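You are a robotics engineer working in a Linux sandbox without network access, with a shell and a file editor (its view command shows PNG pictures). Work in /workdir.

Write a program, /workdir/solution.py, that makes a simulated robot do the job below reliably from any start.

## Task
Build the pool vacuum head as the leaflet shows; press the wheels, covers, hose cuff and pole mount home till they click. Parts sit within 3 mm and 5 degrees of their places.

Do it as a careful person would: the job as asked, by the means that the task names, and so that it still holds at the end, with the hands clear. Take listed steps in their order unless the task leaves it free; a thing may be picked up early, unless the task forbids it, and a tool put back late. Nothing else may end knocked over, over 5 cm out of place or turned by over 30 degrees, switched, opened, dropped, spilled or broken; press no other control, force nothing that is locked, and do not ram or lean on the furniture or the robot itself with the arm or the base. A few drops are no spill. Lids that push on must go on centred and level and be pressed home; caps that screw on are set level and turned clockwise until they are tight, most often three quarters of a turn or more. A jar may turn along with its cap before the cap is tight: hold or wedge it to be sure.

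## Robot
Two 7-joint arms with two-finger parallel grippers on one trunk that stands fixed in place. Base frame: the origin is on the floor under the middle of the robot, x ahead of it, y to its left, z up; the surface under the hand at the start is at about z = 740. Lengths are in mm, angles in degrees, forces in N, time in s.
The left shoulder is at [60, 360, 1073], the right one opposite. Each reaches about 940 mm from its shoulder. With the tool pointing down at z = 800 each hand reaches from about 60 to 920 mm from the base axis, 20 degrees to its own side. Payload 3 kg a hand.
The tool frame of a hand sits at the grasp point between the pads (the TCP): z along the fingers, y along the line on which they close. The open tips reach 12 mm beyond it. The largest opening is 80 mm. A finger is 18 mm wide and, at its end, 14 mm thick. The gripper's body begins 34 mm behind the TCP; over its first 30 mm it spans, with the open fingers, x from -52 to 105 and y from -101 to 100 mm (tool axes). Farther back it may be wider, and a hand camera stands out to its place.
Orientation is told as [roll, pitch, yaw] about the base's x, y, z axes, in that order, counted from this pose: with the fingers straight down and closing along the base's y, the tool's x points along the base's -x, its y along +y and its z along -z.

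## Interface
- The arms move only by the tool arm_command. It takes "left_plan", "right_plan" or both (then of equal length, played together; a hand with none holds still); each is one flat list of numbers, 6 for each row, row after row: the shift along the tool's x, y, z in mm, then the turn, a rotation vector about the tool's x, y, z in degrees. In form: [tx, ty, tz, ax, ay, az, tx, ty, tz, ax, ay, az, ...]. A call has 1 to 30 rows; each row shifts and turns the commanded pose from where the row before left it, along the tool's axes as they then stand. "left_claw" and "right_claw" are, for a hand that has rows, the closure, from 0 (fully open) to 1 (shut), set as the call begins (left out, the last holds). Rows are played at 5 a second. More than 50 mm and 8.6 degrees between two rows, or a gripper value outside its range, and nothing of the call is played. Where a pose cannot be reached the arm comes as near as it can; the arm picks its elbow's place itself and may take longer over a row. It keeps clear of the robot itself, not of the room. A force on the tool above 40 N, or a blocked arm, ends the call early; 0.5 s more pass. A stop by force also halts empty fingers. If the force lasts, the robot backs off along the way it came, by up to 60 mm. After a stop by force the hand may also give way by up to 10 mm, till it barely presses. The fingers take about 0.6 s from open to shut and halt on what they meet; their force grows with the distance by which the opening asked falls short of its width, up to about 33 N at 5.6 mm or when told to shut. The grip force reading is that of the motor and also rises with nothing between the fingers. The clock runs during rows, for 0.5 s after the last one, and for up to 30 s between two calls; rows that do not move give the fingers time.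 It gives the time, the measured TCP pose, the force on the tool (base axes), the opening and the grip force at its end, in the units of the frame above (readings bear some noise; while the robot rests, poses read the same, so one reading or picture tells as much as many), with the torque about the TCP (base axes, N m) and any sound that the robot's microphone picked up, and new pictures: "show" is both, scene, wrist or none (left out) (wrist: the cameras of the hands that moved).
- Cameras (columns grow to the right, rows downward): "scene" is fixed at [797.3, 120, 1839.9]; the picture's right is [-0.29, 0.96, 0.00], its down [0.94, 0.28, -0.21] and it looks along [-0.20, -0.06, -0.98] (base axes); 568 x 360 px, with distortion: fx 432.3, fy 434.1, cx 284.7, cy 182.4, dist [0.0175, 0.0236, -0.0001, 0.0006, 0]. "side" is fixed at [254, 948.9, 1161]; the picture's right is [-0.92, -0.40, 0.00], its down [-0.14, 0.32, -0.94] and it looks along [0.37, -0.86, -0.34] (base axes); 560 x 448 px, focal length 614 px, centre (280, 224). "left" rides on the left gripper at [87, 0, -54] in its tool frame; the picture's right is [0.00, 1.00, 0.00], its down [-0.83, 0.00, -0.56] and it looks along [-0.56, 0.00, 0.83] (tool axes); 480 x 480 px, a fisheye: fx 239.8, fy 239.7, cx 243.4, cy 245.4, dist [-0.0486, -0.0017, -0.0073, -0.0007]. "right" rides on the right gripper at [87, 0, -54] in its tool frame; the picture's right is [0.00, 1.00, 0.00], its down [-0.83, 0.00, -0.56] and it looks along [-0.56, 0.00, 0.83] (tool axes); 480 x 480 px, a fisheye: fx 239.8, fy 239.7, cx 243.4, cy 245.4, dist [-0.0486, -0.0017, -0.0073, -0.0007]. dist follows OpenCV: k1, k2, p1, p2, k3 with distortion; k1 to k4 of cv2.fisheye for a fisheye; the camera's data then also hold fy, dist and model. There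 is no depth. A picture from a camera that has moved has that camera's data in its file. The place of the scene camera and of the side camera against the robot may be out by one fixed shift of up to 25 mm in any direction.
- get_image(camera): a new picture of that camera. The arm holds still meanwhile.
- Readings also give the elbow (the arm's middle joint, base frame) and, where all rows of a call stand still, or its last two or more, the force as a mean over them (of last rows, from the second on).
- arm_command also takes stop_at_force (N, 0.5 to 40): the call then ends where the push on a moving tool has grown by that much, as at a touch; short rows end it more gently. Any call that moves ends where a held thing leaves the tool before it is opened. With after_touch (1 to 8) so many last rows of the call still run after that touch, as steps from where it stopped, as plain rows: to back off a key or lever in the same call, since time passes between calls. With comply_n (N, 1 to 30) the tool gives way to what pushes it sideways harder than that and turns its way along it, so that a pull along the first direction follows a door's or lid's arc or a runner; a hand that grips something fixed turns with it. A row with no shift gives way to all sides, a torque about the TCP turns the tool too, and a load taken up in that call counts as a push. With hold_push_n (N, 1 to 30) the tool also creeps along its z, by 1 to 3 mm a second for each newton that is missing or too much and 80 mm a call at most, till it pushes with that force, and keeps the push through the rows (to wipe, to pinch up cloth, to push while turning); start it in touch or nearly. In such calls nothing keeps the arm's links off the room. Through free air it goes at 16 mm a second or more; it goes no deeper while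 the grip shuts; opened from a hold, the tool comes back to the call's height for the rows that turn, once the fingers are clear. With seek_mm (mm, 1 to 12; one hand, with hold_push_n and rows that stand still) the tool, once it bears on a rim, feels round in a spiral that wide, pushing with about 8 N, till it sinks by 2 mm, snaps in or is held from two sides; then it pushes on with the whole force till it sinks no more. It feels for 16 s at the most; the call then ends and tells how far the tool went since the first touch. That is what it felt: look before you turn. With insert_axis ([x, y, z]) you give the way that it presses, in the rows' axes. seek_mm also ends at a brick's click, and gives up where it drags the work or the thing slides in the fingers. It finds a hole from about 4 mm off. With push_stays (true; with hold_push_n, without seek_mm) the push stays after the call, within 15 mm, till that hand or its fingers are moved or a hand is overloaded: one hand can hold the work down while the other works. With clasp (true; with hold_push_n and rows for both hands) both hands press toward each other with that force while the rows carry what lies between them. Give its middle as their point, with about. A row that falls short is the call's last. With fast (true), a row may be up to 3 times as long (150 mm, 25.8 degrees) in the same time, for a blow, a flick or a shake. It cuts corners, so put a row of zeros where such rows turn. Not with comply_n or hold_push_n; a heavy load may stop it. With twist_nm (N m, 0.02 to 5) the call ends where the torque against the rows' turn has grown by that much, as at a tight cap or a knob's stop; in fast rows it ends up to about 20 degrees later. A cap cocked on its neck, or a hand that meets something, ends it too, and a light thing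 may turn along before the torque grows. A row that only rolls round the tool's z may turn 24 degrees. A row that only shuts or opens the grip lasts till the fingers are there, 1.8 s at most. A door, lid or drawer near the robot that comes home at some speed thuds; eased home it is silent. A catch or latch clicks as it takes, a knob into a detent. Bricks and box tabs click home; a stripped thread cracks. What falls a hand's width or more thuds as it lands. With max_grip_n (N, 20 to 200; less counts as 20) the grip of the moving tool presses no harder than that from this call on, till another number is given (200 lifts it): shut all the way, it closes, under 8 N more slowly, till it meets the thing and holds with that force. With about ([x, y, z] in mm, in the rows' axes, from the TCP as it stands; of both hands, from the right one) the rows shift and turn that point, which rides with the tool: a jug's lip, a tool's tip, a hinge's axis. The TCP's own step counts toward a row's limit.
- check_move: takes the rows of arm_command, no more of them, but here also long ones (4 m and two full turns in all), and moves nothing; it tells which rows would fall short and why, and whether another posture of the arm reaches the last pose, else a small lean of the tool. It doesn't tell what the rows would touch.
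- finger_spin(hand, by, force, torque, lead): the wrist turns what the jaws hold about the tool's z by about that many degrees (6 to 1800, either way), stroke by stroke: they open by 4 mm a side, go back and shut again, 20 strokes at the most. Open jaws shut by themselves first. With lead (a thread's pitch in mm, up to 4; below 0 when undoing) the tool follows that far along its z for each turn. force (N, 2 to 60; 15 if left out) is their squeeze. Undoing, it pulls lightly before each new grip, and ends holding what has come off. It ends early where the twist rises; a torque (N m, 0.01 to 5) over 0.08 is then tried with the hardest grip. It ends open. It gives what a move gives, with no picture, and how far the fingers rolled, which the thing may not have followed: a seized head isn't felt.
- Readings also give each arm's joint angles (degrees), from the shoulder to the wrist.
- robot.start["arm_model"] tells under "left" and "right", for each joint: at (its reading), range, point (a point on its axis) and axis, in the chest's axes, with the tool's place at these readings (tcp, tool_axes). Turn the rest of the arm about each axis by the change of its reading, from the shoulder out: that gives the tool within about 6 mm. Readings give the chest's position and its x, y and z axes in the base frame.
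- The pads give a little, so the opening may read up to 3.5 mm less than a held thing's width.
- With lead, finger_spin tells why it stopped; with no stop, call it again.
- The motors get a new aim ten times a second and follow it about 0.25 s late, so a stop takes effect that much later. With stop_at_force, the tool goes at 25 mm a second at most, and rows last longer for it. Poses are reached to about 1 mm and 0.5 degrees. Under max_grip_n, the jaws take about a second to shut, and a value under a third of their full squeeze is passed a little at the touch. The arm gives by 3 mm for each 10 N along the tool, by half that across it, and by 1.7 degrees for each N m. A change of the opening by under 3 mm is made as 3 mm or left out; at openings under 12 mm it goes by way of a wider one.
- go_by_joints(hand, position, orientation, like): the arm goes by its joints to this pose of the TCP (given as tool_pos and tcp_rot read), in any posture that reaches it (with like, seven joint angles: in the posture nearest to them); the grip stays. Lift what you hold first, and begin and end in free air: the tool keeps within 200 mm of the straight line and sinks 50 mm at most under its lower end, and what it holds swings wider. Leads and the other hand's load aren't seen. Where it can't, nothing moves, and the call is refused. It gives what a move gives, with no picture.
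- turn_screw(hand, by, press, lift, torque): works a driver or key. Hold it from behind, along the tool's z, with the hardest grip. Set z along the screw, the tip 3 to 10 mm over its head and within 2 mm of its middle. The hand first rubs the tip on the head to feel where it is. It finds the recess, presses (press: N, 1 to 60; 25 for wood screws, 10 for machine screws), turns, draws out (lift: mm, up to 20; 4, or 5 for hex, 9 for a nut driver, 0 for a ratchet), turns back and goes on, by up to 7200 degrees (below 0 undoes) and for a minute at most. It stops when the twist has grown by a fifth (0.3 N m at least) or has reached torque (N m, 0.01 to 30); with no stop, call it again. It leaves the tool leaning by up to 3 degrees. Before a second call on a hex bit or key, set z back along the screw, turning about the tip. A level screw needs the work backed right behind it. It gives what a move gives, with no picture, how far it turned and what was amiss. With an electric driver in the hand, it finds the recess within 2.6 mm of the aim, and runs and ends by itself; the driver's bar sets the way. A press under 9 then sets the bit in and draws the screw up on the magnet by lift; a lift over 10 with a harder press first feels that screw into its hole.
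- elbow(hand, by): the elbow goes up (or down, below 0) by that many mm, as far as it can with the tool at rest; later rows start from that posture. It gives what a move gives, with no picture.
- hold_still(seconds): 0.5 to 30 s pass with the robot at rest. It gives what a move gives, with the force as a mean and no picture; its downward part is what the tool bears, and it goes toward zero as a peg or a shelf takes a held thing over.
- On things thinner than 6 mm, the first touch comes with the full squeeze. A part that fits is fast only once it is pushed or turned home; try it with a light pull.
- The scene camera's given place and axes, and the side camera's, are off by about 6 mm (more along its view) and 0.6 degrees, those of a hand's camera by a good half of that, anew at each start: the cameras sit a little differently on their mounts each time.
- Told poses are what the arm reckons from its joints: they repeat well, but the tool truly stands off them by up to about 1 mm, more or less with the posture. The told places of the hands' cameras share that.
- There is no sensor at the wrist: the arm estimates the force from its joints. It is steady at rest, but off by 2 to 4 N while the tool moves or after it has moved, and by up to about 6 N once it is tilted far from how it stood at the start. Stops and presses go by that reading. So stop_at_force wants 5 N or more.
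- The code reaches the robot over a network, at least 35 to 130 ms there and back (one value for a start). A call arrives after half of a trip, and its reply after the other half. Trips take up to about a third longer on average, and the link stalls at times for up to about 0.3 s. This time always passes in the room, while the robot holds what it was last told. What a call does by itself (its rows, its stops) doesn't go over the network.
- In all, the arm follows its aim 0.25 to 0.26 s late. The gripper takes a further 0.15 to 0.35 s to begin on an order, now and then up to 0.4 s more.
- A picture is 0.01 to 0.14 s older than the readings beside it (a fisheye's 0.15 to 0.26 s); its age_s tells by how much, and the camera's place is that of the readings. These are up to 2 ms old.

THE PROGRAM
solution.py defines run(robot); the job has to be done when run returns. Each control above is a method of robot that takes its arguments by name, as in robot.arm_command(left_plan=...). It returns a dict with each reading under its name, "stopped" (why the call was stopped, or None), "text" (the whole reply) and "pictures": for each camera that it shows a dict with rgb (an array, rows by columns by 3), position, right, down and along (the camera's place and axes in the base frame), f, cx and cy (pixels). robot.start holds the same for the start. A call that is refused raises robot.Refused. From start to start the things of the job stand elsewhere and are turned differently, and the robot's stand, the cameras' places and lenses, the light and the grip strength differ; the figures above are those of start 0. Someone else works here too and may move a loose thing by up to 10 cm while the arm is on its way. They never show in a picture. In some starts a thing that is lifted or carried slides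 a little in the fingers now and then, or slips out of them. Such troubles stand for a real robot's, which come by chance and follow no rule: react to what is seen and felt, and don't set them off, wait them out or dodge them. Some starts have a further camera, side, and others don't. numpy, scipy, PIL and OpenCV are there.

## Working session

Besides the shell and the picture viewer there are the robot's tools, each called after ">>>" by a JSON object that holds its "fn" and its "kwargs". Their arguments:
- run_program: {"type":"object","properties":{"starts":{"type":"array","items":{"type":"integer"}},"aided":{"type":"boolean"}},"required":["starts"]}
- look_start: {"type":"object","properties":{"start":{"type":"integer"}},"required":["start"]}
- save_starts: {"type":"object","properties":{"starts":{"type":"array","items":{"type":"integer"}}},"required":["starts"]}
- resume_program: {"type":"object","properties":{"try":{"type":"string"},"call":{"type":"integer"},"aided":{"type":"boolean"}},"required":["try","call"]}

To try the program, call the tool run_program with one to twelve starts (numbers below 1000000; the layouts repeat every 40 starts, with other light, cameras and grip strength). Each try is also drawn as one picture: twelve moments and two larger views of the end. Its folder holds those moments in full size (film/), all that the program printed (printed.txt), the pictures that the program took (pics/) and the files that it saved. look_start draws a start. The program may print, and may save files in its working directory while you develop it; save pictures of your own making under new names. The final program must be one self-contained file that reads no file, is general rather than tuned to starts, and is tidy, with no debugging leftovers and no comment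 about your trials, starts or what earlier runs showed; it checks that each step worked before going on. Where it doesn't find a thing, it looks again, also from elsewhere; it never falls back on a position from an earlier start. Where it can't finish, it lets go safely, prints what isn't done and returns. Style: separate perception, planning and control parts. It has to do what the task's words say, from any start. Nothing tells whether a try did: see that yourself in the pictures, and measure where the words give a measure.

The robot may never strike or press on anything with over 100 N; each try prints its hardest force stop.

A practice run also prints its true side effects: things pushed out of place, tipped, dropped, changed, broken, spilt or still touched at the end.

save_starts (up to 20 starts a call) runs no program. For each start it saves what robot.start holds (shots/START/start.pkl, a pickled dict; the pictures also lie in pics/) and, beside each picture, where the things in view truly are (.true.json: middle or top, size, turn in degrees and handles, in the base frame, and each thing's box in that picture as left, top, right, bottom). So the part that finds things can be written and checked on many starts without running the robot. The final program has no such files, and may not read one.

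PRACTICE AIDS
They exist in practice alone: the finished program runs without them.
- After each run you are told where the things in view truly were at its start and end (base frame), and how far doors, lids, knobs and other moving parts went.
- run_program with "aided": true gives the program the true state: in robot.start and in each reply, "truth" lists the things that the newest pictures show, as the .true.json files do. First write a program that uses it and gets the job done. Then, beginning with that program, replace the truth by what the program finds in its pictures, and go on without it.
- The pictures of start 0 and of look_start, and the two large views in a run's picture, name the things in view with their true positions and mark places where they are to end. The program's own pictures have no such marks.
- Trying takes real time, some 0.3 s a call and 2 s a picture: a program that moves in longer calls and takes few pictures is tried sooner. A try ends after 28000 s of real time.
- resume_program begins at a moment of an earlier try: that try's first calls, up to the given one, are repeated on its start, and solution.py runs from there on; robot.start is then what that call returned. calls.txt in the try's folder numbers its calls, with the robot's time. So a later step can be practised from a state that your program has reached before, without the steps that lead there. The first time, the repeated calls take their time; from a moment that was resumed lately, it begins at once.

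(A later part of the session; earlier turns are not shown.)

```bash
cd /workdir/dev; cat src/30_camera.py src/32_find.py
```

```text
# ======================================================================================
# Perception
# ======================================================================================

class View:
    """A picture of a hand's fisheye camera, with the camera's pose and what blocks its sight."""

    FIELD = np.radians(56)

    def __init__(self, picture, mount=np.eye(4), blockers=()):
        self.light = (np.asarray(picture["rgb"], np.float32) / 255) ** 2.2
        self.told = frame(picture["position"], picture["right"], picture["along"])
        self.pose = self.told @ mount
        self.focal = np.array([picture["f"], picture.get("fy", picture["f"])])
        self.centre = np.array([picture["cx"], picture["cy"]])
        self.lens = np.r_[picture["dist"][::-1], 1.0]
        self.blockers = list(blockers)
        self.colours = self.classify(np.asarray(picture["rgb"], np.float32))

    @property
    def eye(self):
        return self.pose[:3, 3]

    def project(self, points):
        local = (points - self.eye) @ self.pose[:3, :3]
        radius = np.hypot(local[..., 0], local[..., 1]) + 1e-9
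        angle = np.minimum(np.arctan2(radius, local[..., 2]), 1.4)
        scale = angle * np.polyval(self.lens, angle ** 2) / radius
        return self.centre + self.focal * local[..., :2] * scale[..., None]

    def past(self, things):
        """The same view with these things blocking its sight as well."""
        view = copy.copy(self)
        view.blockers = self.blockers + [(thing.kind.mesh, thing.pose) for thing in things]
        return view

    def sees(self, points):
        seen = unit(points - self.eye) @ self.pose[:3, 2] > np.cos(self.FIELD)
        for mesh, pose in self.blockers:
            back = inv(pose)
            seen[seen] = ~mesh.hides(apply(back, self.eye), apply(back, points[seen]))
        return seen

    def sample(self, image, pixels):
        flat = pixels.reshape(len(pixels), -1, 2).astype(np.float32)
        values = cv2.remap(image, flat, None, cv2.INTER_LINEAR, borderMode=cv2.BORDER_REPLICATE)
        return values.reshape(pixels.shape[:-1] + image.shape[2:])

    def classify(self, rgb):
        """For each colour a picture of how much each pixel has it, judged against the table top."""
        red, green, blue = np.log(cv2.GaussianBlur(rgb, (0, 0), 0.8) + 4).transpose(2, 0, 1)
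        light, warm = (red + green + blue) / 3, red - blue
        table = self.eye * [1, 1, 0] + TABLE * Z + plane_points(-350, 350, -350, 350, 10).reshape(-1, 3)
        pixels = np.vstack([self.centre, self.project(table[self.sees(table)])])
        tints = self.sample(warm, pixels)
        tints = tints[(tints > 0.06) & (tints < 0.6)]
        warm = warm - (np.median(tints) if len(tints) else 0.25)
        bare = cv2.erode((np.abs(warm) < 0.07) * (light > 3.5).astype(np.float32), np.ones((5, 5)))
        usual = np.median(np.r_[light.mean(), self.sample(light, pixels)[self.sample(bare, pixels) > 0.5]])
        bare *= light > usual - 0.45
        light = light - ((cv2.GaussianBlur(light * bare, (0, 0), 30) + 0.02 * usual)
                         / (cv2.GaussianBlur(bare, (0, 0), 30) + 0.02))
        plain = ramp(warm, -0.07, -0.13) * ramp(warm, -0.75, -0.55)
        return {"blue": ramp(warm, -0.6, -0.8), "yellow": ramp(warm, 0.65, 0.85),
                "brown": ramp(warm, 0.13, 0.23) * ramp(warm, 0.85, 0.65),
                "white": plain * ramp(light, -0.22, 0.0),
                "grey": plain * ramp(light, 0.35, 0.15) * ramp(light, -0.85, -0.65),
                "black": ramp(warm, 0.05, -0.08) * ramp(warm, -0.75, -0.55) * ramp(light, -0.45, -0.65),
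                "paper": ramp(np.abs(warm), 0.07, 0.13)}


def ramp(values, none, full):
    return np.clip((values - none) / (full - none), 0, 1).astype(np.float32)


def plane_points(x_from, x_to, y_from, y_to, pitch):
    x, y = np.meshgrid(np.arange(x_from, x_to, pitch), np.arange(y_from, y_to, pitch))
    return np.dstack([x, y, 0 * x]).astype(float)


class EdgeScan:
    """Points on the visible edges of a posed mesh, each with the picture's edge strength across it."""

    PITCH = 0.5

    def __init__(self, view, mesh, pose, reach):
        self.view = view
        eye, up = apply(inv(pose), view.eye), pose[2, :3]
        sight = unit(eye - (mesh.start + mesh.end) / 2)
        left, right = (sight * mesh.left).sum(1), (sight * mesh.right).sum(1)
        outline = left * right < 0
        shade = (mesh.left - mesh.right) @ up
        crease = (np.minimum(left, right) > 0.1) & (np.abs(shade) > 0.5)
        span = np.linalg.norm(view.project(apply(pose, mesh.end))
                              - view.project(apply(pose, mesh.start)), axis=1)
        ends = np.cumsum(np.minimum(span, 600) * (outline | crease))
        spacing = np.clip(ends[-1] / 700, 3, 8)
        marks = np.arange(spacing / 2, ends[-1], spacing)
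        edge = np.searchsorted(ends, marks)
        share = 1 - (ends[edge] - marks) / np.minimum(span[edge], 600)
        points = mesh.start[edge] + share[:, None] * (mesh.end - mesh.start)[edge]
        seen = view.sees(apply(pose, points))
        seen[seen] = ~mesh.hides(eye, points[seen])
        self.edge, self.share, self.points = edge[seen], share[seen], points[seen]
        self.outline = outline[self.edge]
        self.pixels = view.project(apply(pose, self.points))
        onward = self.points + 0.1 * unit(mesh.end - mesh.start)[self.edge]
        along = unit(view.project(apply(pose, onward)) - self.pixels)
        self.across = np.column_stack([along[:, 1], -along[:, 0]])
        self.offsets = np.arange(-reach, reach + self.PITCH / 2, self.PITCH)
        self.strength = np.zeros((0, len(self.offsets)))
        if len(self.points):
            self.strength = self.measure(along, np.sign(shade[self.edge]))

    def measure(self, along, brighter):
        """Outlines may have any contrast; at a crease the face that looks up is the brighter one."""
        strip = (self.pixels[:, None, None] + self.across[:, None, None] * self.offsets[:, None, None]
                 + along[:, None, None] * np.arange(-2.0, 2.5)[:, None])
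        colours = self.view.sample(self.view.light, strip).mean(2)
        slope = ndimage.gaussian_filter1d(colours, 0.7 / self.PITCH, axis=1, order=1) / self.PITCH
        slope /= 0.04 + 2.2 * colours.mean((1, 2))[:, None, None]
        grey = slope.mean(2)
        contrast = np.sqrt(grey ** 2 + 2 * slope.var(2))
        return np.where(self.outline[:, None], contrast, np.maximum(grey * brighter[:, None], 0))

    def offsets_at(self, points):
        return ((self.view.project(points) - self.pixels) * self.across).sum(-1)

    def peaks(self):
        """Where the strength has its local peaks, and how much of a true edge each one is."""
        below, here, above = self.strength[:, :-2], self.strength[:, 1:-1], self.strength[:, 2:]
        peak = (here > below) & (here >= above)
        between = np.where(peak, (above - below) / (2 * np.maximum(2 * here - above - below, 1e-9)), 0)
        return self.offsets[1:-1] + self.PITCH * between, peak * here ** 2 / (here ** 2 + 0.025 ** 2)

    def nearest_peaks(self, offsets, width):
        """For each point the offset of the best edge near the given one, and a weight for it."""
        place, worth = self.peaks()
        worth = worth * np.exp(-0.5 * ((place - offsets[:, None]) / width) ** 2)
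        best = (worth * self.strength[:, 1:-1] ** 0.3).argmax(1)[:, None]
        place, weight = (np.take_along_axis(v, best, 1)[:, 0] for v in (place, worth))
        return np.where(weight > 0, place, offsets), weight

    def blurred_worth(self, blur):
        """For each point and offset, how good the best edge near that offset is."""
        worth = np.pad(self.peaks()[1] * np.minimum(self.strength[:, 1:-1] / 0.1, 1) ** 0.3, ((0, 0), (1, 1)))
        taps = self.PITCH * np.arange(-round(3 * blur / self.PITCH), round(3 * blur / self.PITCH) + 1)
        spread = ndimage.grey_dilation(np.log(worth + 1e-3), structure=-0.5 * (taps[None] / blur) ** 2)
        return np.pad(np.exp(spread)[:, 1:-1], ((0, 0), (1, 1)))


@dataclass
class Fit:
    """A pose found in pictures, and the share of the model's edges that the pictures bear out."""
    pose: np.ndarray
    support: float = 0.0
    count: int = 0
    information: np.ndarray = None


def fit_edges(mesh, pose, views, spread, reach=6.0, pivot=None):
    """Moves a mesh till its edges lie on those in the pictures.

    spread says how far the given pose may be out, along and about the pivot's axes (the base's
    axes through the mesh's origin if none is given); reach says the same in pixels.
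    """
    pivot = shift(*pose[:3, 3]) if pivot is None else pivot
    local = inv(pivot) @ pose
    spread = np.asarray(spread, float)
    trials = np.random.default_rng(0).normal(size=(1500, 6)) * np.linspace(0, 1.5, 1500)[:, None]
    step, weights = np.zeros(6), np.zeros(0)
    for stage, widths in enumerate([(2.0, 1.5, 1.2), (1.5, 1.0, 1.0), (1.0, 0.8, 0.8)]):
        here = pivot @ step_pose(step) @ local
        scans = [EdgeScan(view, mesh, here, 4 if stage else reach + 3) for view in views]
        scans = [scan for scan in scans if len(scan.points)]
        if not scans:
            return Fit(pose)
        nudged = [pivot @ step_pose(step + 0.01 * one) @ local for one in np.eye(6)]
        slopes = [np.column_stack([scan.offsets_at(apply(p, scan.points)) for p in nudged]) / 0.01
                  for scan in scans]
        slope, change = np.vstack(slopes), np.zeros(6)
        if stage == 0:
            change = likeliest_step(scans, slopes, trials, spread)
        for width in widths:
            peaks = [scan.nearest_peaks(s @ change, width) for scan, s in zip(scans, slopes)]
            places, weights = (np.concatenate(v) for v in zip(*peaks))
            weighted = slope.T * weights / (0.8 * width) ** 2 / (1 + weights.sum() / (80 * len(scans)))
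            change = np.linalg.solve(weighted @ slope + np.diag(spread ** -2),
                                     weighted @ places - step / spread ** 2)
        step = step + change
    return Fit(pivot @ step_pose(step) @ local, float(weights.mean()), len(weights), weighted @ slope)


def likeliest_step(scans, slopes, trials, spread):
    """Of many trial steps, in ever narrower clouds, the one that puts most points on edges."""
    centre = np.zeros(6)
    for scale, blur in ((1.0, 2.0), (0.35, 1.3), (0.12, 0.8)):
        steps = centre + scale * trials * spread
        score = -0.5 * ((steps / spread) ** 2).sum(1)
        for scan, slope in zip(scans, slopes):
            worth = scan.blurred_worth(blur)
            index = np.rint((slope @ steps.T - scan.offsets[0]) / scan.PITCH).astype(int)
            score += np.take_along_axis(worth, np.clip(index, 0, worth.shape[1] - 1), 1).sum(0)
        centre = steps[score.argmax()]
    return centre


CREDIBLE = 0.3   # the least quality of a sighting that counts


def around(place, half):
    """A square area of the bench: x from, to, y from, to."""
    return np.repeat(place[:2], 2) + half * np.array([-1, 1, -1, 1])


def colour_match(kind, pose, views):
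    """How much of a thing's surface the views see, and how much of that has its colour.

    Faces that look sideways lie in the shade and count less.
    """
    points, normals = kind.mesh.surface
    few = slice(None, None, len(points) // 400 + 1)
    points, normals, seen, shown = points[few], normals[few], [0.0], [0.0]
    lit = 0.3 + np.maximum(normals @ pose[2, :3], 0)
    for view in views:
        eye = apply(inv(pose), view.eye)
        facing = (unit(eye - points) * normals).sum(1)
        area = np.where(facing > 0.15, lit * facing * ~kind.mesh.hides(eye, points), 0)
        weight = area * view.sees(apply(pose, points)) / (area.sum() + 1e-9)
        seen.append(weight.sum())
        shown.append(weight @ view.sample(view.colours[kind.colour], view.project(apply(pose, points))))
    return max(seen), sum(shown) / (sum(seen) + 1e-9)


def best_views(views, pose, count=3):
    """The views that see a place from nearest by and most nearly from above."""
    around = pose[:3, 3] + 25 * np.array([X, -X, Y, -Y, 0 * Z])
    worth = [view.sees(around).mean() * (view.eye - pose[:3, 3])[2] / ((view.eye - pose[:3, 3]) ** 2).sum()
             for view in views]
    return [views[i] for i in np.argsort(worth)[::-1][:count] if worth[i] > 0.4 * max(worth)]


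def evidence(views, colour, grid):
    """How well the views bear out a colour at each point of a level grid, from -1 to 1."""
    total, weights = np.zeros(grid.shape[:2], np.float32), 1e-30
    for view in views:
        sight = grid[1::3, 1::3] - view.eye
        ends = view.eye + sight * (TABLE - view.eye[2]) / sight[..., 2:]
        weight = view.sees(ends.reshape(-1, 3)).reshape(ends.shape[:2]) * (sight[..., 2] / (sight ** 2).sum(2)) ** 4
        weight = cv2.resize(weight, grid.shape[1::-1], interpolation=cv2.INTER_NEAREST)
        total = total + weight * (2 * view.sample(view.colours[colour], view.project(grid)) - 1)
        weights = weights + weight
    return (total / weights).astype(np.float32)


def footprint(mesh, pose, pitch):
    """A filter that answers to the mesh's outline as seen from above."""
    half = int(mesh.radius / pitch) + 6
    inside = np.zeros((2 * half + 1,) * 2, np.uint8)
    cv2.fillConvexPoly(inside, cv2.convexHull(
        np.rint(16 * (apply(pose, mesh.corners)[:, :2] / pitch + half)).astype(np.int32)), 1, shift=4)
    ring = ndimage.binary_dilation(inside, iterations=4) & (inside == 0)
    return (inside / inside.sum() - 0.5 * ring / ring.sum()).astype(np.float32)


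def rough_poses(kind, views, area, rest, count):
    """Poses in one attitude where the kind's colour fills its footprint."""
    pitch = max(3.0, kind.mesh.radius / 45)
    margin = kind.mesh.radius * np.array([-1, 1, -1, 1])
    grid = plane_points(*np.add(area, margin), pitch) + rest[2, 3] * Z
    seen = evidence(views, kind.colour, grid)
    yaws = np.arange(0, 360, 10)
    scores = np.array([cv2.filter2D(seen, -1, footprint(kind.mesh, turn(Z, yaw) @ rest, pitch),
                                    borderType=cv2.BORDER_CONSTANT) for yaw in yaws])
    best, poses = scores.max(0), []
    peaks = np.argwhere((best == ndimage.maximum_filter(best, 11)) & (best > 0.55))
    for row, column in sorted(peaks, key=lambda peak: -best[tuple(peak)])[:count]:
        here, tried = scores[:, row, column], []
        for index in np.argsort(-here):
            pose = shift(*grid[row, column, :2]) @ turn(Z, yaws[index]) @ rest
            if here[index] > here.max() - 0.15 and len(tried) < 8 and all(
                    gap_between(kind.nearest_twin(pose, other), other)[1] > 0.7 * np.degrees(
                        min(16 / kind.mesh.radius + 0.15, 0.45)) for other in tried):
                tried.append(pose)
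        poses += tried
    return poses


@dataclass
class Sighting:
    """A kind at a pose, and how well the pictures show it there, from 0 to 1."""
    kind: Kind
    pose: np.ndarray
    quality: float

    def overlaps(self, other):
        for one, two in ((self, other), (other, self)):
            low, high = two.kind.mesh.corners.min(0), two.kind.mesh.corners.max(0)
            core = apply(inv(two.pose) @ one.pose, 0.7 * one.kind.mesh.surface[0])
            if ((core > low) & (core < high)).all(1).mean() > 0.3:
                return True
        return False

    def sinks_into(self, body):
        """Whether the part would reach well into the table or into the body's plate."""
        corners = apply(inv(body.pose) @ self.pose, self.kind.mesh.corners)
        over_plate = (np.abs(corners[:, :2]) < (146, 76)).all(1)
        over_slot = (np.abs(np.abs(corners[:, :2]) - FORKS[-1]) < (12, 26)).all(1)
        return (corners[:, 2] - PLATE * (over_plate & ~over_slot)).min() < -3.5


def sight(kind, pose, views, spread, reach):
    """Fits a kind near a pose and judges the fit by its edges and its colour."""
    fit = fit_edges(kind.mesh, pose, views, spread, reach)
    seen, shown = colour_match(kind, fit.pose, views)
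    return Sighting(kind, kind.nearest_twin(fit.pose, pose), fit.support * shown * min(1.0, seen / 0.5))


def sight_lying(kind, pose, views, play):
    """Sights a thing that lies about this far from a pose, and settles it on the table if it fits."""
    nearest = min(np.linalg.norm(view.eye - pose[:3, 3]) for view in views)
    angle = np.degrees(play / kind.mesh.radius)
    tilt = 0.3 if len(kind.ups) == 1 else angle
    free = sight(kind, pose, views, [play, play, play / 2, tilt, tilt, 1.5 * angle], 4 + 400 * play / nearest)
    up = max((twin[:3, :3] @ up for twin in kind.turns for up in kind.ups), key=lambda up: up @ free.pose[2, :3])
    if kind.is_round and abs(up[2]) < 0.99:
        up = np.r_[unit(free.pose[2, :2]) * np.hypot(*up[:2]), up[2]]
    rest = swing(free.pose[:3, :3] @ up, Z) @ free.pose
    rest[:3, 3] = *free.pose[:2, 3], TABLE - (kind.mesh.corners @ rest[2, :3]).min() * bool(kind.seats)
    if gap_between(rest, free.pose)[0] > 6 or gap_between(rest, free.pose)[1] > 10:
        return free
    level = min(0.5, 30 / kind.mesh.radius)
    settled = sight(kind, rest, views, [2, 2, 0.5, level, level, angle / 2], 4 + 400 / nearest)
    settled.quality *= 1.1
    return max(free, settled, key=lambda one: one.quality)


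def find(kinds, views, known, area, thorough):
    """Looks for one thing of each listed kind, all of one family, where no known thing is."""
    family = kinds[0].family
    alike = [thing for thing in known if family == "paper" or thing.kind.family in (family, "paper")]
    masked, open_views = ([view.past(things) for view in views] for things in (alike, known))
    body = next((thing for thing in known if thing.kind is BODY), None)
    sightings = []
    for kind in dict.fromkeys(kinds):
        rests = [raised(kind.resting(up), TABLE) for up in kind.ups]
        if thorough and kind.seats:
            rests += [raised(kind.resting(unit(up + 0.5 * way)), TABLE + 8) for up in kind.ups[:2]
                      for way in (X, -X, Y, -Y, Z) if abs(way @ up) < 0.5]
            rests += [raised(rest, height) for rest in rests for height in (PLATE, 2 * PLATE)]
        for rest in rests:
            for pose in rough_poses(kind, masked, area, rest, len(kinds) + 1):
                near = best_views(open_views, pose)
                if near:
                    sightings.append(sight_lying(kind, pose, near, 5 + kind.mesh.radius / 30))
                    sightings[-1].quality *= 1.0 if rest is rests[0] else 0.88
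        for seat in kind.seats if body else ():
            pose = body.pose @ raised(seat, 3.0 * kind.clicks)
            seen, shown = colour_match(kind, pose, open_views)
            if seen > 0.3 and shown > 0.5:
                sightings.append(sight(kind, pose, best_views(open_views, pose), [1, 1, 2, 3, 3, 3], 6))
    if body and kinds[0].seats:
        sightings = [one for one in sightings if not one.sinks_into(body)]
    wanted, found = list(kinds), []
    for one in sorted(sightings, key=lambda one: -one.quality):
        if one.kind in wanted and one.quality > CREDIBLE and not any(one.overlaps(other) for other in found + alike):
            wanted.remove(one.kind)
            found.append(one)
    return found


def camera_mount(views, body):
    """How a hand's camera truly sits against its told pose, from views of the body at rest.

    Returns the mount and the worst misfit of a view, in units of what a view may be out.
    """
    body, unknowns = frame((*body[:2, 3], TABLE), body[:3, 0], Z), np.zeros(9)
    prior = np.array([4, 4, 6, 0.4, 0.4, 0.4, 20, 20, 5])

    def model(values):
        return step_pose(values[:6]), shift(*values[6:8]) @ body @ turn(Z, values[8])

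    def misfits(values):
        mount, pose = model(values)
        seen = [told @ mount @ relative for told, relative, _ in samples]
        return np.concatenate([values / prior] + [
            weight @ np.r_[(one - pose)[:3, 3], pose_step(one @ inv(pose))[3:]]
            for one, (_, _, weight) in zip(seen, samples)])

    for play, reach in ((7.0, 16), (3.0, 6)):
        mount, pose = model(unknowns)
        samples, spread = [], play * np.array([1, 1, 1, 0.15, 0.15, 0.2])
        for view in views:
            view.pose = view.told @ mount
            fit = fit_edges(BODY.mesh, pose, [view], spread, reach)
            if fit.support > 0.35 and fit.count > 100:
                wobble = 0.3 + np.linalg.norm(view.eye - pose[:3, 3]) / 700
                noise = inv(fit.information + np.diag(spread ** -2)) + np.diag([wobble] * 3 + [0.1] * 3) ** 2
                samples.append((view.told, inv(view.pose) @ fit.pose, np.linalg.cholesky(inv(noise)).T))
        if len(samples) < max(3, len(views) - 3):
            return np.eye(4), np.inf
        unknowns = least_squares(misfits, unknowns, loss="soft_l1", f_scale=2).x
    return model(unknowns)[0], np.abs(misfits(unknowns)[9:]).max()


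@dataclass
class Hold:
    """A part in a hand: its grasp as last seen, and as the pads took it or it last slid to."""
    thing: Thing
    grasp: Grasp
    anchor: np.ndarray
    tries: int = 3   # how often more the part is taken onward in this grasp before it is laid down

    SLIDES = [(0, 0, 0), (7, 0, 0), (-7, 0, 0), (0, 7, 0), (0, -7, 0), (0, 0, 14), (0, 0, -14),
              (14, 0, 0), (-14, 0, 0), (0, -14, 0), (0, 0, 30), (0, 0, -30)]  # x, z and pitch

    @classmethod
    def taken(cls, thing, pose, tool, grasp, gap):
        """The hold on a part that lay at this pose when the fingers shut on it."""
        if thing.kind is WEIGHT and grasp.width < 20 and (gap < 16.6) != (grasp.width < 17):
            grasp = Grasp(turn(Y, 90) @ grasp.pose, 34 - grasp.width)  # it lay on its other face
            pose = pose @ turn(Y, -90)
        hold = cls(thing, grasp, grasp.pose)
        hold.anchor = hold.squared(inv(thing.kind.nearest_twin(pose, tool @ inv(grasp.pose))) @ tool)
        hold.grasp = Grasp(hold.anchor, grasp.width)
        return hold

    def squared(self, grip):
        """The pads centre and square a part; only its place in their plane is left to chance."""
        closing = self.anchor[:3, 1]
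        if self.thing.kind is POLE_MOUNT:
            closing = unit(grip[:3, 1] * [1, 1, 0])
        square = swing(grip[:3, 1], closing) @ grip
        square[:3, 3] = grip[:3, 3] - closing * (closing @ grip[:3, 3])
        return square

    def see(self, tool, views, height=None):
        """Fits the part in the fingers and tells whether it is there; height is its felt z, if any."""
        kind, pose = self.thing.kind, tool @ inv(self.anchor)
        twist = np.r_[0, 0, 0, np.abs(self.anchor[2, :3])] * (kind is POLE_MOUNT)
        firm = 2.5 * twist + [0.6, 0.4, 0.6, 0.25, 0.7, 0.25]
        loose = 5 * twist + [4, 0.4, 4, 0.25, 7, 0.25]
        if height is not None:
            pose, firm[[0, 2, 4]] = raised(pose, height - pose[2, 3]), (2.0, 0.3, 1.5)
        best = fit_edges(kind.mesh, pose, views, firm, 5, tool)
        stayed = best.support
        for x, z, pitch in self.SLIDES:
            slid = Fit(tool @ shift(x, 0, z) @ turn(Y, pitch) @ inv(self.anchor))
            for spread, reach in ((loose, 22), (np.minimum(loose, 2), 6)):
                slid = fit_edges(kind.mesh, tool @ inv(self.squared(inv(slid.pose) @ tool)), views, spread, reach, tool)
            if slid.support > max(stayed + 0.07, best.support):
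                best = slid
            if best.support == stayed > 0.46 or best.support > 0.7:
                break
        self.grasp = Grasp(inv(kind.nearest_twin(best.pose, pose)) @ tool, self.grasp.width)
        self.thing.pose = tool @ inv(self.grasp.pose)
        if best.support > stayed or height is not None:
            self.anchor = self.squared(self.grasp.pose)
        return best.support > 0.3


class Scene:
    """What is known of all the things on the table."""

    def __init__(self):
        parts = [Thing(kind) for kind in LEAFLET_ORDER for _ in kind.seats]
        self.body, self.leaflet = Thing(BODY), Thing(LEAFLET)
        self.things = [self.body, self.leaflet, Thing(HOLDER)] + parts

    def among(self, *states):
        return [thing for thing in self.things if thing.state in states]

    def besides(self, thing=None):
        """All that stands on the table but this thing, as far as its place is known."""
        return [other for other in self.among("loose", "seated", "lost")
                if other is not thing and other.pose is not None]

    def free_seats(self, kind):
        taken = [thing.seat for thing in self.among("seated") if thing.kind is kind]
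        return [seat for seat in range(len(kind.seats)) if seat not in taken]

    def place(self, thing, pose):
        """Notes where a thing lies; what sits on the body goes with the body."""
        thing.pose, thing.state = pose, "loose"
        for part in self.among("seated"):
            part.pose = self.body.pose @ part.kind.seats[part.seat]

    def views_of(self, thing, views):
        others = [other for other in self.among("loose", "seated", "held") if other is not thing]
        return [view.past(others) for view in views]

    def follow(self, thing, views, play=3.0):
        """Fits a thing anew near its known pose; it counts as lost if the views don't show it there."""
        one = sight_lying(thing.kind, thing.pose, self.views_of(thing, views), play)
        if one.quality > CREDIBLE:
            self.place(thing, one.pose)
        else:
            thing.state = "lost"
        return thing.state == "loose"

    def sits(self, thing, views):
        """Whether the views, taken from different heights, show a part in its seat."""
        seat = self.body.pose @ thing.kind.seats[thing.seat]
        one = sight(thing.kind, seat, self.views_of(thing, views), [1.5, 1.5, 2.5, 3, 3, 2], 8)
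        distance, angle = gap_between(seat, one.pose)
        return one.quality > CREDIBLE and distance < 3 and angle < 4

    def is_missing(self, thing, view):
        """Whether a thing's place is in plain sight and has little of its colour."""
        near = np.linalg.norm(view.eye - thing.pose[:3, 3]) < 280 + thing.kind.mesh.radius
        seen, shown = colour_match(thing.kind, thing.pose, self.views_of(thing, [view]))
        return near and seen > 0.7 and shown < 0.4

    def review(self, view, but=()):
        """Follows the body and what has left its place, and searches the view for all that is lost."""
        for thing in self.among("loose"):
            if thing not in but and (self.is_missing(thing, view) or thing is self.body and colour_match(
                    BODY, thing.pose, self.views_of(thing, [view]))[0] > 0.3):
                self.follow(thing, [view], 4.0)
        self.search([view], [thing for thing in self.things if thing not in but], around(view.eye, 220))

    def search(self, views, things=None, area=BENCH, thorough=False):
        """Looks for lost things, family by family, the large ones first."""
        area = np.clip(area, np.repeat(BENCH[::2], 2), np.repeat(BENCH[1::2], 2))
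        for family in ("blue", "paper", "brown", "yellow", "plain"):
            lost = [thing for thing in things or self.things if thing.state == "lost" and thing.kind.family == family]
            if lost:
                known = self.among("loose", "seated", "held")
                for one in find([thing.kind for thing in lost], views, known, area, thorough):
                    self.place(next(t for t in lost if t.kind is one.kind and t.state == "lost"), one.pose)
```

```bash
cd /workdir/dev; cat src/40_planning.py src/50_control.py
```

```text
# ======================================================================================
# Planning
# ======================================================================================

PLAY = 12.0        # the jaws open this much wider than what they take
GATE = 75.0        # straight approaches begin this far out
BERTH = 14.0       # free moves keep this far from everything
CRUISE = 800.0     # and stay this high, since loose things may have been moved
MOST_LEAN = 42.0   # of the tool from the vertical, near the table


def about(axis, angles):
    return Rotation.from_rotvec(np.multiply.outer(np.nan_to_num(angles), axis)).as_matrix()


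class Arm:
    """Kinematics of one arm. A posture is its seven joint angles."""

    UPPER, FORE, HAND = np.array([[82.5, 0, 316], [-82.5, 0, 384], [-88, 0, 207]])
    RADII = np.array([85, 80, 80, 80, 75, 75, 80, 85, 62.0])

    def __init__(self, model, chest):
        self.shoulder = np.add(chest, model["point"][0])
        self.limits = np.array(model["range"], float)
        self.signs = np.where(np.arange(7) % 2, 1.0, np.sign(model["axis"][0][2]))
        side = np.sign(self.shoulder[1])
        self.parked = self.posture(shift(330, 520 * side, TABLE + 290) @ turn(Z, 30 * side) @ TOOL_DOWN)[0]

    def forward(self, postures):
        """The tool's poses, and the middles of balls (RADII) that fill the links."""
        q = np.radians(np.atleast_2d(postures) * self.signs).T
        upper = about(Z, q[0]) @ about(Y, q[1]) @ about(Z, q[2])
        fore = upper @ about(Y, q[3])
        hand = fore @ about(Z, q[4]) @ about(Y, q[5])
        elbow = self.shoulder + upper @ self.UPPER
        wrist = elbow + fore @ self.FORE
        tools = np.tile(np.eye(4), (len(wrist), 1, 1))
        tools[:, :3, :3], tools[:, :3, 3] = hand @ about(Z, q[6]), wrist + hand @ self.HAND
        balls = [self.shoulder + share * (elbow - self.shoulder) for share in (0, 0.35, 0.7, 1)]
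        balls += [wrist - share * fore[..., 2] for share in (290, 190, 95, 0)]
        return tools, np.stack(balls + [wrist + hand @ (self.HAND * X)], 1)

    def postures(self, tool):
        """All postures with the tool at this pose, in closed form for each angle of the last joint."""
        q7 = np.radians(np.arange(*self.limits[6], 1.5)) * self.signs[6]
        hand = tool[:3, :3] @ about(Z, -q7)
        back = np.einsum("nji,nj->ni", hand, self.shoulder - tool[:3, 3] + hand @ self.HAND)
        upper, fore = np.linalg.norm(self.UPPER), np.linalg.norm(self.FORE)
        bend = ((back ** 2).sum(1) - upper ** 2 - fore ** 2) / (2 * upper * fore)
        q4 = (np.arccos(np.clip(bend, -1, 1)) + np.arctan2(*self.UPPER[::2]) - np.arctan2(*self.FORE[::2]))
        seen = -self.FORE - about(Y, -q4) @ self.UPPER
        slant = seen[:, 2] / np.hypot(back[:, 0], back[:, 2])
        real = (np.abs(bend) < 1) & (np.abs(slant) < 1)
        if not real.any():
            return np.zeros((0, 7))
        q4, q7, hand, back, seen, slant = (v[real] for v in (q4, q7, hand, back, seen, slant))
        found = []
        for wrist in (1, -1):
            q6 = wrist * np.arccos(slant) - np.arctan2(back[:, 0], back[:, 2])
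            bent = np.einsum("nij,nj->ni", about(Y, q6), back)
            q5 = np.arctan2(0, seen[:, 0]) - np.arctan2(bent[:, 1], bent[:, 0])
            m = hand @ about(Y, -q6) @ about(Z, -q5) @ about(Y, -q4)
            found += [np.column_stack([np.arctan2(s * m[:, 1, 2], s * m[:, 0, 2]),
                                       s * np.arccos(np.clip(m[:, 2, 2], -1, 1)),
                                       np.arctan2(s * m[:, 2, 1], -s * m[:, 2, 0]), q4, q5, q6, q7])
                      for s in (1, -1)]
        low, high = self.limits.T
        found = (np.degrees(np.vstack(found)) * self.signs - low) % 360 + low
        return found[((found > low + 4) & (found < high - 4)).all(1)]

    def strain(self, postures):
        """Grows near the joints' limits, near full stretch and away from elbow up."""
        room = np.minimum(postures - self.limits[:, 0], self.limits[:, 1] - postures)
        return ((np.maximum(0, 28 - room) ** 2).sum(-1) / 120
                + (np.maximum(0, 62 - postures[..., 3]) / 14) ** 2
                + ((postures[..., [0, 2, 4]] / [70, 55, 90]) ** 2).sum(-1))

    def posture(self, tool, like=None):
        """The easiest posture for a tool pose and its strain; (None, inf) if out of reach."""
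        found = self.postures(tool)
        if not len(found):
            return None, np.inf
        strain = self.strain(found)
        best = (strain if like is None else strain + (((found - like) / 12) ** 2).sum(1)).argmin()
        return found[best], strain[best]


def box_distance(boxes, points):
    """The least distance from any of the points to any of the boxes; below zero inside."""
    if not len(points):
        return np.inf
    out = [np.maximum(boxes[:, 0, i, None] - points[:, i], points[:, i] - boxes[:, 1, i, None]) for i in range(3)]
    deepest = np.maximum(np.maximum(out[0], out[1]), out[2]).min()
    return deepest if deepest < 0 else np.sqrt(sum(np.maximum(one, 0) ** 2 for one in out).min())


def lowest(tool, boxes):
    return (apply(tool, boxes.mean(1))[:, 2] - (boxes[:, 1] - boxes[:, 0]) / 2 @ np.abs(tool[2, :3])).min()


class Obstacles:
    """The table and the surfaces of some things, to measure a hand's distance from."""

    def __init__(self, things):
        self.floor = TABLE
        self.points = np.concatenate([np.zeros((0, 3))] + [
            apply(thing.pose, thing.kind.mesh.surface[0]) for thing in things])
        self.tree = cKDTree(self.points)

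    def distance(self, tool, boxes, limit):
        """From boxes that ride with the tool to the nearest thing or the table, up to the limit."""
        least = min(limit, lowest(tool, boxes) - self.floor)
        low, high = boxes.min((0, 1)) - limit, boxes.max((0, 1)) + limit
        local = tool[:3, :3].T @ (self.points[self.points[:, 2] > lowest(tool, boxes) - limit] - tool[:3, 3]).T
        near = ((local > low[:, None]) & (local < high[:, None])).all(0)
        return min(least, box_distance(boxes, local[:, near].T))

    def ball_distance(self, balls):
        """From the balls of an arm's links to the nearest thing or the table."""
        nearest = self.tree.query(balls, distance_upper_bound=150)[0]
        return (np.minimum(nearest, balls[..., 2] - TABLE) - Arm.RADII).min()


def load_boxes(kind, grip, gap):
    """The boxes of a hand, with one more round the part that it holds."""
    corners = apply(inv(grip), kind.mesh.corners)
    return np.concatenate([hand_boxes(gap), [[corners.min(0), corners.max(0)]]])


def jaw_gap(grasp):
    return min(80.0, grasp.width + PLAY)


def lean_of(tool):
    return math.degrees(math.acos(max(-1.0, min(1.0, -tool[2, 2]))))


def gate_of(tool):
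    """Where the straight way along the fingers to a pick begins."""
    return backed(tool, GATE / np.cos(np.radians(lean_of(tool))))


@dataclass
class Choice:
    """One way to do a step: the hand, the tool's pose, the grasp, and what all the rest costs."""
    cost: float = np.inf
    hand: str = None
    tool: np.ndarray = None
    grasp: Grasp = None
    seat: int = None


def cheapest(choices):
    return min(choices, key=lambda choice: choice.cost, default=Choice())


def room_between(given, taken):
    """How far apart two hands with these grasps stay as they come and go, up to 7 mm."""
    room, boxes = 7.0, hand_boxes(jaw_gap(given))
    low, high = boxes.min((0, 1)) - room, boxes.max((0, 1)) + room
    for giver, taker in ((0, 0), (0, 15), (15, 0), (0, 35), (35, 0)):
        if room > 0:
            points = apply(inv(backed(given.pose, giver)) @ backed(taken.pose, taker), hand_outline(jaw_gap(taken)))
            room = min(room, box_distance(boxes, points[((points > low) & (points < high)).all(1)]))
    return room


@lru_cache(maxsize=None)
def exchange(kind, given, taken):
    """The best pose, in a part's frame, for a second hand to take it in this grasp."""
    choices = []
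    for twin in kind.turns:
        tool = twin @ taken.pose
        between = angle_between(given.pose[:3, 2], tool[:3, 2])
        room = room_between(given, Grasp(tool, taken.width)) if between > 75 else 0
        if room > 2:
            choices.append(Choice(8 / room + ((between - 100) / 60) ** 2, tool=tool))
    return cheapest(choices)


class PartPlanner:
    """Finds the way of one part to a free seat: pick, hand over or set down, and insert."""

    HANDOVER, DETOUR = 6.0, 25.0

    def __init__(self, arms, scene, thing):
        self.arms, self.scene, self.thing, self.kind = arms, scene, thing, thing.kind
        self.obstacles = Obstacles(scene.besides(thing))
        self.insertion = lru_cache(maxsize=None)(self.insertion)
        self.handover = lru_cache(maxsize=None)(self.handover)

    def reach_cost(self, hand, tool, gate, gap, least):
        """The cost of coming straight from the gate to a tool pose; inf if it is blocked."""
        if lean_of(tool) > MOST_LEAN:
            return np.inf
        arm, boxes = self.arms[hand], hand_boxes(gap)
        posture, strain = arm.posture(tool)
        if posture is None:
            return np.inf
        room = 6.0
        for share in (0, 0.2, 0.45, 0.7, 1):
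            room = min(room, self.obstacles.distance(shift(*share * (gate - tool)[:3, 3]) @ tool, boxes, 6))
            if room < least:
                return np.inf
        outer = arm.posture(gate, posture)[0]
        if outer is None or np.abs(outer - posture).max() > 45:
            return np.inf
        if self.obstacles.ball_distance(arm.forward([posture, outer])[1]) < BERTH:
            return np.inf
        return strain + (lean_of(tool) / 20) ** 2 + 2 / max(room, 0.5)

    def seat_cost(self, hand, tool, grasp, least):
        if lean_of(tool) > 22 - 4 * least or grasp.width > 40:
            return np.inf
        return self.reach_cost(hand, tool, raised(tool, GATE), grasp.width + 8, least)

    def insertion(self, hand, grasp):
        """The best free seat for the part as this hand holds it."""
        choices = []
        for seat in self.open_seats:
            for twin in self.kind.turns:
                tool = self.scene.body.pose @ self.kind.seats[seat] @ twin @ grasp.pose
                choices.append(Choice(self.seat_cost(hand, tool, grasp, 0.3), hand, tool, grasp, seat))
        return cheapest(choices)

    @cached_property
    def open_seats(self):
        """The free seats that no loose thing lies in or over."""
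        strays = Obstacles([thing for thing in self.scene.among("loose") if thing not in (self.thing, self.scene.body)])
        seats = {seat: apply(self.scene.body.pose @ self.kind.seats[seat], self.kind.mesh.surface[0])
                 for seat in self.scene.free_seats(self.kind)}
        return [seat for seat, points in seats.items()
                if strays.tree.query(np.vstack([points, points + 15 * Z]), distance_upper_bound=2.5)[0].min() > 2]

    def handover(self, hand, grasp, depth=2):
        """The best grasp for the other hand to take the part in, on its way to a seat."""
        best, taker = Choice(), OTHER[hand]
        for taken in sorted(self.kind.grasps, key=lambda one: one.cost):
            rest = self.HANDOVER + taken.cost
            if rest >= best.cost:
                break
            onward = self.insertion(taker, taken).cost
            if depth > 1 and onward > self.HANDOVER and taken.cost < 1.6:
                onward = min(onward, self.handover(taker, taken, depth - 1).cost)
            if rest + onward < best.cost:
                meeting = exchange(self.kind, grasp, taken)
                best = cheapest([best, Choice(rest + onward + meeting.cost, taker, meeting.tool, taken)])
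        return best

    def onward_cost(self, hand, grasp):
        direct = self.insertion(hand, grasp).cost
        return direct if direct < self.HANDOVER else min(direct, self.handover(hand, grasp).cost)

    def pick(self, pose, detour=DETOUR, banned=()):
        """The best pick of the part at this pose; detour is the cost of setting it down elsewhere."""
        best = Choice()
        for grasp, hand in itertools.product(sorted(self.kind.grasps, key=lambda one: one.cost), self.arms):
            tools = sorted((pose @ twin @ grasp.pose for twin in self.kind.turns), key=lean_of)
            if grasp.cost >= best.cost or lean_of(tools[0]) > MOST_LEAN:
                continue
            reach = cheapest(
                Choice(self.reach_cost(hand, tool, gate_of(tool), jaw_gap(grasp), 1.2)
                       + sum(5 for h, t in banned if h == hand and max(gap_between(t, tool)) < 12), tool=tool)
                for tool in tools if grasp.cost + (lean_of(tool) / 20) ** 2 < best.cost)
            if grasp.cost + reach.cost < best.cost:
                cost = grasp.cost + reach.cost + min(self.onward_cost(hand, grasp), detour)
                best = cheapest([best, Choice(cost, hand, reach.tool, grasp)])
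        return best

    def set_down(self, hand, grasp):
        """Where to lay the held part on the table so that it can be taken well from there."""
        rests = [self.kind.resting(up) @ twin for up in self.kind.ups for twin in self.kind.turns]
        rest = min(rests, key=lambda pose: lean_of(pose @ grasp.pose))
        spots = np.array([(x, y, TABLE + 12) for x in range(380, 761, 20) for y in range(-300, 361, 20)], float)
        room = np.minimum(self.obstacles.tree.query(spots)[0] - self.kind.mesh.radius, 60)
        order = np.argsort(np.linalg.norm(spots[:, :2] - (480, 0), axis=1) / 8 - room)
        fallback, tried = Choice(), []
        for spot in spots[order][room[order] > 15]:
            if len(tried) == 8 or any(np.linalg.norm(spot - other) < 70 for other in tried):
                continue
            tried.append(spot)
            tools = [shift(*spot[:2], TABLE) @ turn(Z, yaw) @ rest @ grasp.pose for yaw in range(0, 360, 30)]
            choices = [Choice(self.reach_cost(hand, tool, raised(tool, GATE), jaw_gap(grasp), 0.5),
                              hand, tool, grasp) for tool in tools]
            for choice in sorted(choices, key=lambda one: one.cost)[:2]:
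                if choice.cost < np.inf and self.pick(choice.tool @ inv(grasp.pose), np.inf).cost < self.DETOUR:
                    return choice
            fallback = cheapest([fallback] + choices)
        return fallback

    def crowding(self, pose):
        """Whether the part at this pose would come close to another thing."""
        return self.obstacles.tree.query(apply(pose, self.kind.mesh.surface[0]))[0].min() < 8

    def meeting_place(self, hand, given, taken):
        """The best pose of the part for a handover: low, easy for both arms, over bare table."""
        grasps = {hand: given, OTHER[hand]: taken}
        left, right = (grasps[side].pose[:3, 2] for side in ("left", "right"))
        middle = (given.pose[:3, 3] + taken.pose[:3, 3]) / 2
        down = left + right if np.linalg.norm(left + right) > 0.3 else -given.pose[:3, 0]
        pair, found = frame(middle, right - left, down), []
        for x, y, forward in itertools.product((380, 460, 540, 620), (-120, 0, 120), (0, 25)):
            below = self.obstacles.tree.query([x, y, TABLE + 15])[0]
            for height in (110, 140, 180, 240):
                pose = shift(x, y, TABLE + height) @ turn(Y, -forward) @ frame((0, 0, 0), Y, -Z) @ inv(pair)
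                cost = height / 40 + 3 * (below < 45)
                for side, grasp in grasps.items():
                    cost += self.meeting_cost(side, pose @ grasp.pose, grasp) if cost < np.inf else 0
                if cost < np.inf:
                    found.append(Choice(cost, tool=pose))
                    break
        return cheapest(found).tool

    def meeting_cost(self, hand, tool, grasp):
        arm = self.arms[hand]
        if self.obstacles.distance(tool, load_boxes(self.kind, grasp.pose, 80), 30) < BERTH + 8:
            return np.inf
        posture, strain = arm.posture(tool)
        if posture is None:
            return np.inf
        outer = arm.posture(backed(tool, GATE), posture)[0]
        if outer is None or np.abs(outer - posture).max() > 45:
            return np.inf
        clear = self.obstacles.ball_distance(arm.forward([posture, outer])[1]) > BERTH + 8
        return strain if clear else np.inf


class PathPlanner:
    """Finds moves by the joints that keep one arm and its load off the things and the other arm."""

    def __init__(self, arm, boxes, obstacles, other_arm, other_posture, other_boxes):
        self.arm, self.boxes, self.obstacles = arm, boxes, obstacles
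        tools, balls = other_arm.forward(other_posture)
        self.other_tool, self.other_balls, self.other_boxes = tools[0], balls[0], other_boxes
        self.outline = boxes_mesh(boxes).surface[0][::6]

    def room(self, posture):
        """The least distance from the arm in this posture to anything, up to twice the berth."""
        (tool,), (balls,) = self.arm.forward(posture)
        apart = np.linalg.norm(balls[:, None] - self.other_balls, axis=2) - Arm.RADII[:, None] - Arm.RADII
        outline = apply(tool, self.outline)
        to_links = np.linalg.norm(outline[:, None] - self.other_balls, axis=2) - Arm.RADII
        back = inv(self.other_tool)
        to_hand = [box_distance(self.other_boxes, apply(back, balls[i:i + 1])) - Arm.RADII[i] for i in (-3, -2, -1)]
        return min(self.obstacles.distance(tool, self.boxes, 2 * BERTH), self.obstacles.ball_distance(balls),
                   apart.min(), to_links.min(), *to_hand, box_distance(self.other_boxes, apply(back, outline)))

    def is_clear(self, start, goal, least):
        steps = np.linspace(start, goal, int(np.abs((goal - start) * [1, 1, 1, 1, 0.5, 0.5, 0.25]).max() / 1.5) + 3)
        places = self.arm.forward(steps)[0][:, :3, 3]
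        if places[:, 2].min() < min(places[0, 2], places[-1, 2]) - 35:
            return False
        order = np.argsort(np.random.default_rng(0).random(len(steps)))
        return all(self.room(steps[i]) >= least for i in order)

    def paths(self, start, goal):
        """Yields clear lists of postures that end at the goal, the shortest first."""
        ends = [lowest(tool, self.boxes) for tool in self.arm.forward([start, goal])[0]]
        self.obstacles.floor = min(CRUISE, *ends) - BERTH
        least = min(BERTH, self.room(start) - 1, self.room(goal) - 1)
        if self.room(goal) < 4:
            return
        lift, random = -np.eye(7)[1], np.random.default_rng(0)
        routes = [[]] + [[start + share * (goal - start) + angle * lift for share in shares]
                         for angle in (5, 10, 18, 30) for shares in ((0.5,), (0.2, 0.8), (0, 0.5, 1))]
        routes += [[start + 12 * lift, self.arm.parked, goal + 12 * lift]]
        routes += [[start + 8 * lift, (start + goal) / 2 + 15 * lift + random.normal(0, 22, 7), goal + 8 * lift]
                   for _ in range(40)]
        for route in routes:
            stops = [start] + [np.clip(via, self.arm.limits[:, 0] + 6, self.arm.limits[:, 1] - 6)
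                               for via in route] + [goal]
            if all(self.is_clear(a, b, least) for a, b in zip(stops, stops[1:])):
                yield stops[1:]


def viewpoints(arm, boxes, obstacles, target, height, heading):
    """Tool poses that put the camera over a target, best first; heading counts from the arm's reach."""
    outward = np.degrees(np.arctan2(*(target - arm.shoulder)[1::-1]))
    found = []
    for yaw, lean, ahead in itertools.product(range(-180, 180, 30), (0, 18, 35), (50, 0)):
        tool = (shift(*target) @ turn(Z, outward) @ turn(Y, -lean) @ turn(Z, yaw) @ TOOL_DOWN
                @ shift(-ahead, 0, -height))
        posture, strain = arm.posture(tool)
        cost = strain + (lean / 18) ** 2 + (ahead == 0) + (((yaw - heading + 180) % 360 - 180) / 25) ** 2
        found.append((cost, tool, posture))
    for cost, tool, posture in sorted(found, key=lambda one: one[0]):
        if (cost < np.inf and obstacles.distance(tool, boxes, 30) > BERTH + 10
                and obstacles.ball_distance(arm.forward(posture)[1]) > BERTH + 10):
            yield tool


# ======================================================================================
# Control
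# ======================================================================================

class Setback(Exception):
    """A step did not go as planned. The job goes on from how things stand."""


class Rig:
    """The robot's readings and moves, and what its hands hold."""

    STILL = [0.0] * 6

    def __init__(self, robot, scene):
        self.robot, self.scene, self.readings = robot, scene, robot.start
        self.arms = {hand: Arm(robot.start["arm_model"][hand], robot.start["chest position"]) for hand in OTHER}
        self.mounts = {hand: np.eye(4) for hand in OTHER}
        self.holds = {}
        self.clicks = 0

    def tool(self, hand):
        pose = shift(*self.readings[f"{hand}_tool_pos"])
        pose[:3, :3] = Rotation.from_euler("xyz", self.readings[f"{hand}_tcp_rot"], degrees=True).as_matrix()
        return pose @ TOOL_DOWN

    def posture(self, hand):
        return np.array(self.readings[f"{hand}_joint angles"], float)

    def gap(self, hand):
        return self.readings[f"{hand}_finger_gap"]

    def boxes(self, hand):
        hold = self.holds.get(hand)
        return load_boxes(hold.thing.kind, hold.grasp.pose, self.gap(hand)) if hold else hand_boxes(self.gap(hand))

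    def call(self, control, **arguments):
        """Runs a control, keeps track of the held parts and returns whether it ran to its end."""
        self.readings = control(**arguments)
        self.clicks += sum(line.startswith("heard") and ("snap" in line or "click" in line)
                           for line in self.readings["text"].splitlines())
        for hand, hold in list(self.holds.items()):
            hold.thing.pose = self.tool(hand) @ inv(hold.grasp.pose)
            if self.gap(hand) < 0.7 * hold.grasp.width:
                del self.holds[hand]
                hold.thing.state, hold.thing.pose[2, 3] = "lost", TABLE + 10
                raise Setback(f"the {hold.thing.kind.name} slipped out of the fingers")
        return not self.readings["stopped"]

    def glide(self, hand, *goals, pace=25.0, touch=12.0):
        """Moves in straight lines, pace mm a row, and returns False if it meets something."""
        rows, here = [], self.tool(hand)
        for goal in goals:
            whole = pose_step(inv(here) @ goal)
            count = int(max(np.linalg.norm(whole[:3]) / pace, np.linalg.norm(whole[3:]) / 4)) + 1
            rows += [np.r_[apply(turn(whole[3:], -i / count), whole[:3]), whole[3:]] / count for i in range(count)]
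            here = goal
        return all(self.call(self.robot.arm_command, stop_at_force=touch,
                             **{f"{hand}_plan": np.concatenate(rows[i:i + 30]).tolist()})
                   for i in range(0, len(rows), 30))

    def reach(self, hand, goal, **options):
        """A glide that has to arrive."""
        for _ in range(2):
            self.glide(hand, goal, **options)
            if max(gap_between(self.tool(hand), goal)) < 2.5:
                return
        raise Setback(f"the {hand} hand was held up on its way")

    @contextmanager
    def way_back(self, hand):
        """If the steps within are set back, the hand returns in a straight line to where they began."""
        start = self.tool(hand)
        try:
            yield
        except Setback:
            self.glide(hand, start, touch=20)
            raise

    def seek(self, hand):
        """Feels round in a spiral, pressing straight down, till the held part sinks into an opening."""
        self.call(self.robot.arm_command, hold_push_n=9, seek_mm=4, insert_axis=(-self.tool(hand)[2, :3]).tolist(),
                  **{f"{hand}_plan": self.STILL * 3})

    def set_jaws(self, hand, gap):
        """Opens or shuts the fingers and waits till they stand still."""
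        for _ in range(3):
            before = self.gap(hand)
            self.call(self.robot.arm_command, **{f"{hand}_plan": self.STILL * 3, f"{hand}_claw": 1 - gap / 80})
            gripping = gap == 0 and self.readings[f"{hand}_grasp_force"] > 15 and abs(self.gap(hand) - before) < 0.5
            if abs(self.gap(hand) - gap) < 3 or gripping:
                return

    def release(self, hand, play):
        hold = self.holds.pop(hand)
        self.set_jaws(hand, min(80.0, hold.grasp.width + play))

    def look(self, *hands):
        """Views of these hands' cameras."""
        self.call(self.robot.arm_command, show="wrist", **{f"{hand}_plan": self.STILL for hand in hands})
        return [View(self.readings["pictures"][hand], self.mounts[hand],
                     [(own_hand_mesh(self.gap(hand)), self.tool(hand)),
                      (boxes_mesh(hand_boxes(self.gap(OTHER[hand]))), self.tool(OTHER[hand]))])
                for hand in hands]

    def travel(self, hand, goal, toward=None):
        """Takes a hand through free air to a pose, in a posture from which it can go on toward another."""
        arm = self.arms[hand]
        like = None if toward is None else arm.posture(toward)[0]
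        posture = arm.posture(goal, like)[0]
        if posture is None:
            raise Setback(f"the {hand} hand can't reach there")
        if OTHER[hand] not in self.holds:
            self.park(OTHER[hand])
        self.travel_to_posture(hand, posture)

    def park(self, hand):
        if np.abs(self.posture(hand) - self.arms[hand].parked).max() > 8:
            self.travel_to_posture(hand, self.arms[hand].parked)

    def travel_to_posture(self, hand, goal):
        arm, other = self.arms[hand], OTHER[hand]
        obstacles = Obstacles(self.scene.besides())
        for _ in range(3):
            if obstacles.distance(self.tool(hand), self.boxes(hand), BERTH) < 0.7 * BERTH:
                self.glide(hand, raised(self.tool(hand), 35))
        for _ in range(3):
            planner = PathPlanner(arm, self.boxes(hand), obstacles,
                                  self.arms[other], self.posture(other), self.boxes(other))
            start = self.posture(hand)
            for path in itertools.islice(planner.paths(start, goal), 6):
                if all(self.go_by_joints(hand, posture) for posture in path):
                    return
                if np.abs(self.posture(hand) - start).max() > 1:
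                    break
            else:
                break
        raise Setback(f"the {hand} arm found no free way")

    def go_by_joints(self, hand, posture):
        tool = self.arms[hand].forward(posture)[0][0]
        with warnings.catch_warnings(action="ignore"):
            angles = Rotation.from_matrix((tool @ TOOL_DOWN)[:3, :3]).as_euler("xyz", degrees=True)
        try:
            self.call(self.robot.go_by_joints, hand=hand, position=tool[:3, 3].tolist(),
                      orientation=angles.tolist(), like=posture.tolist())
        except self.robot.Refused:
            return False
        return max(gap_between(self.tool(hand), tool)) < 5
```

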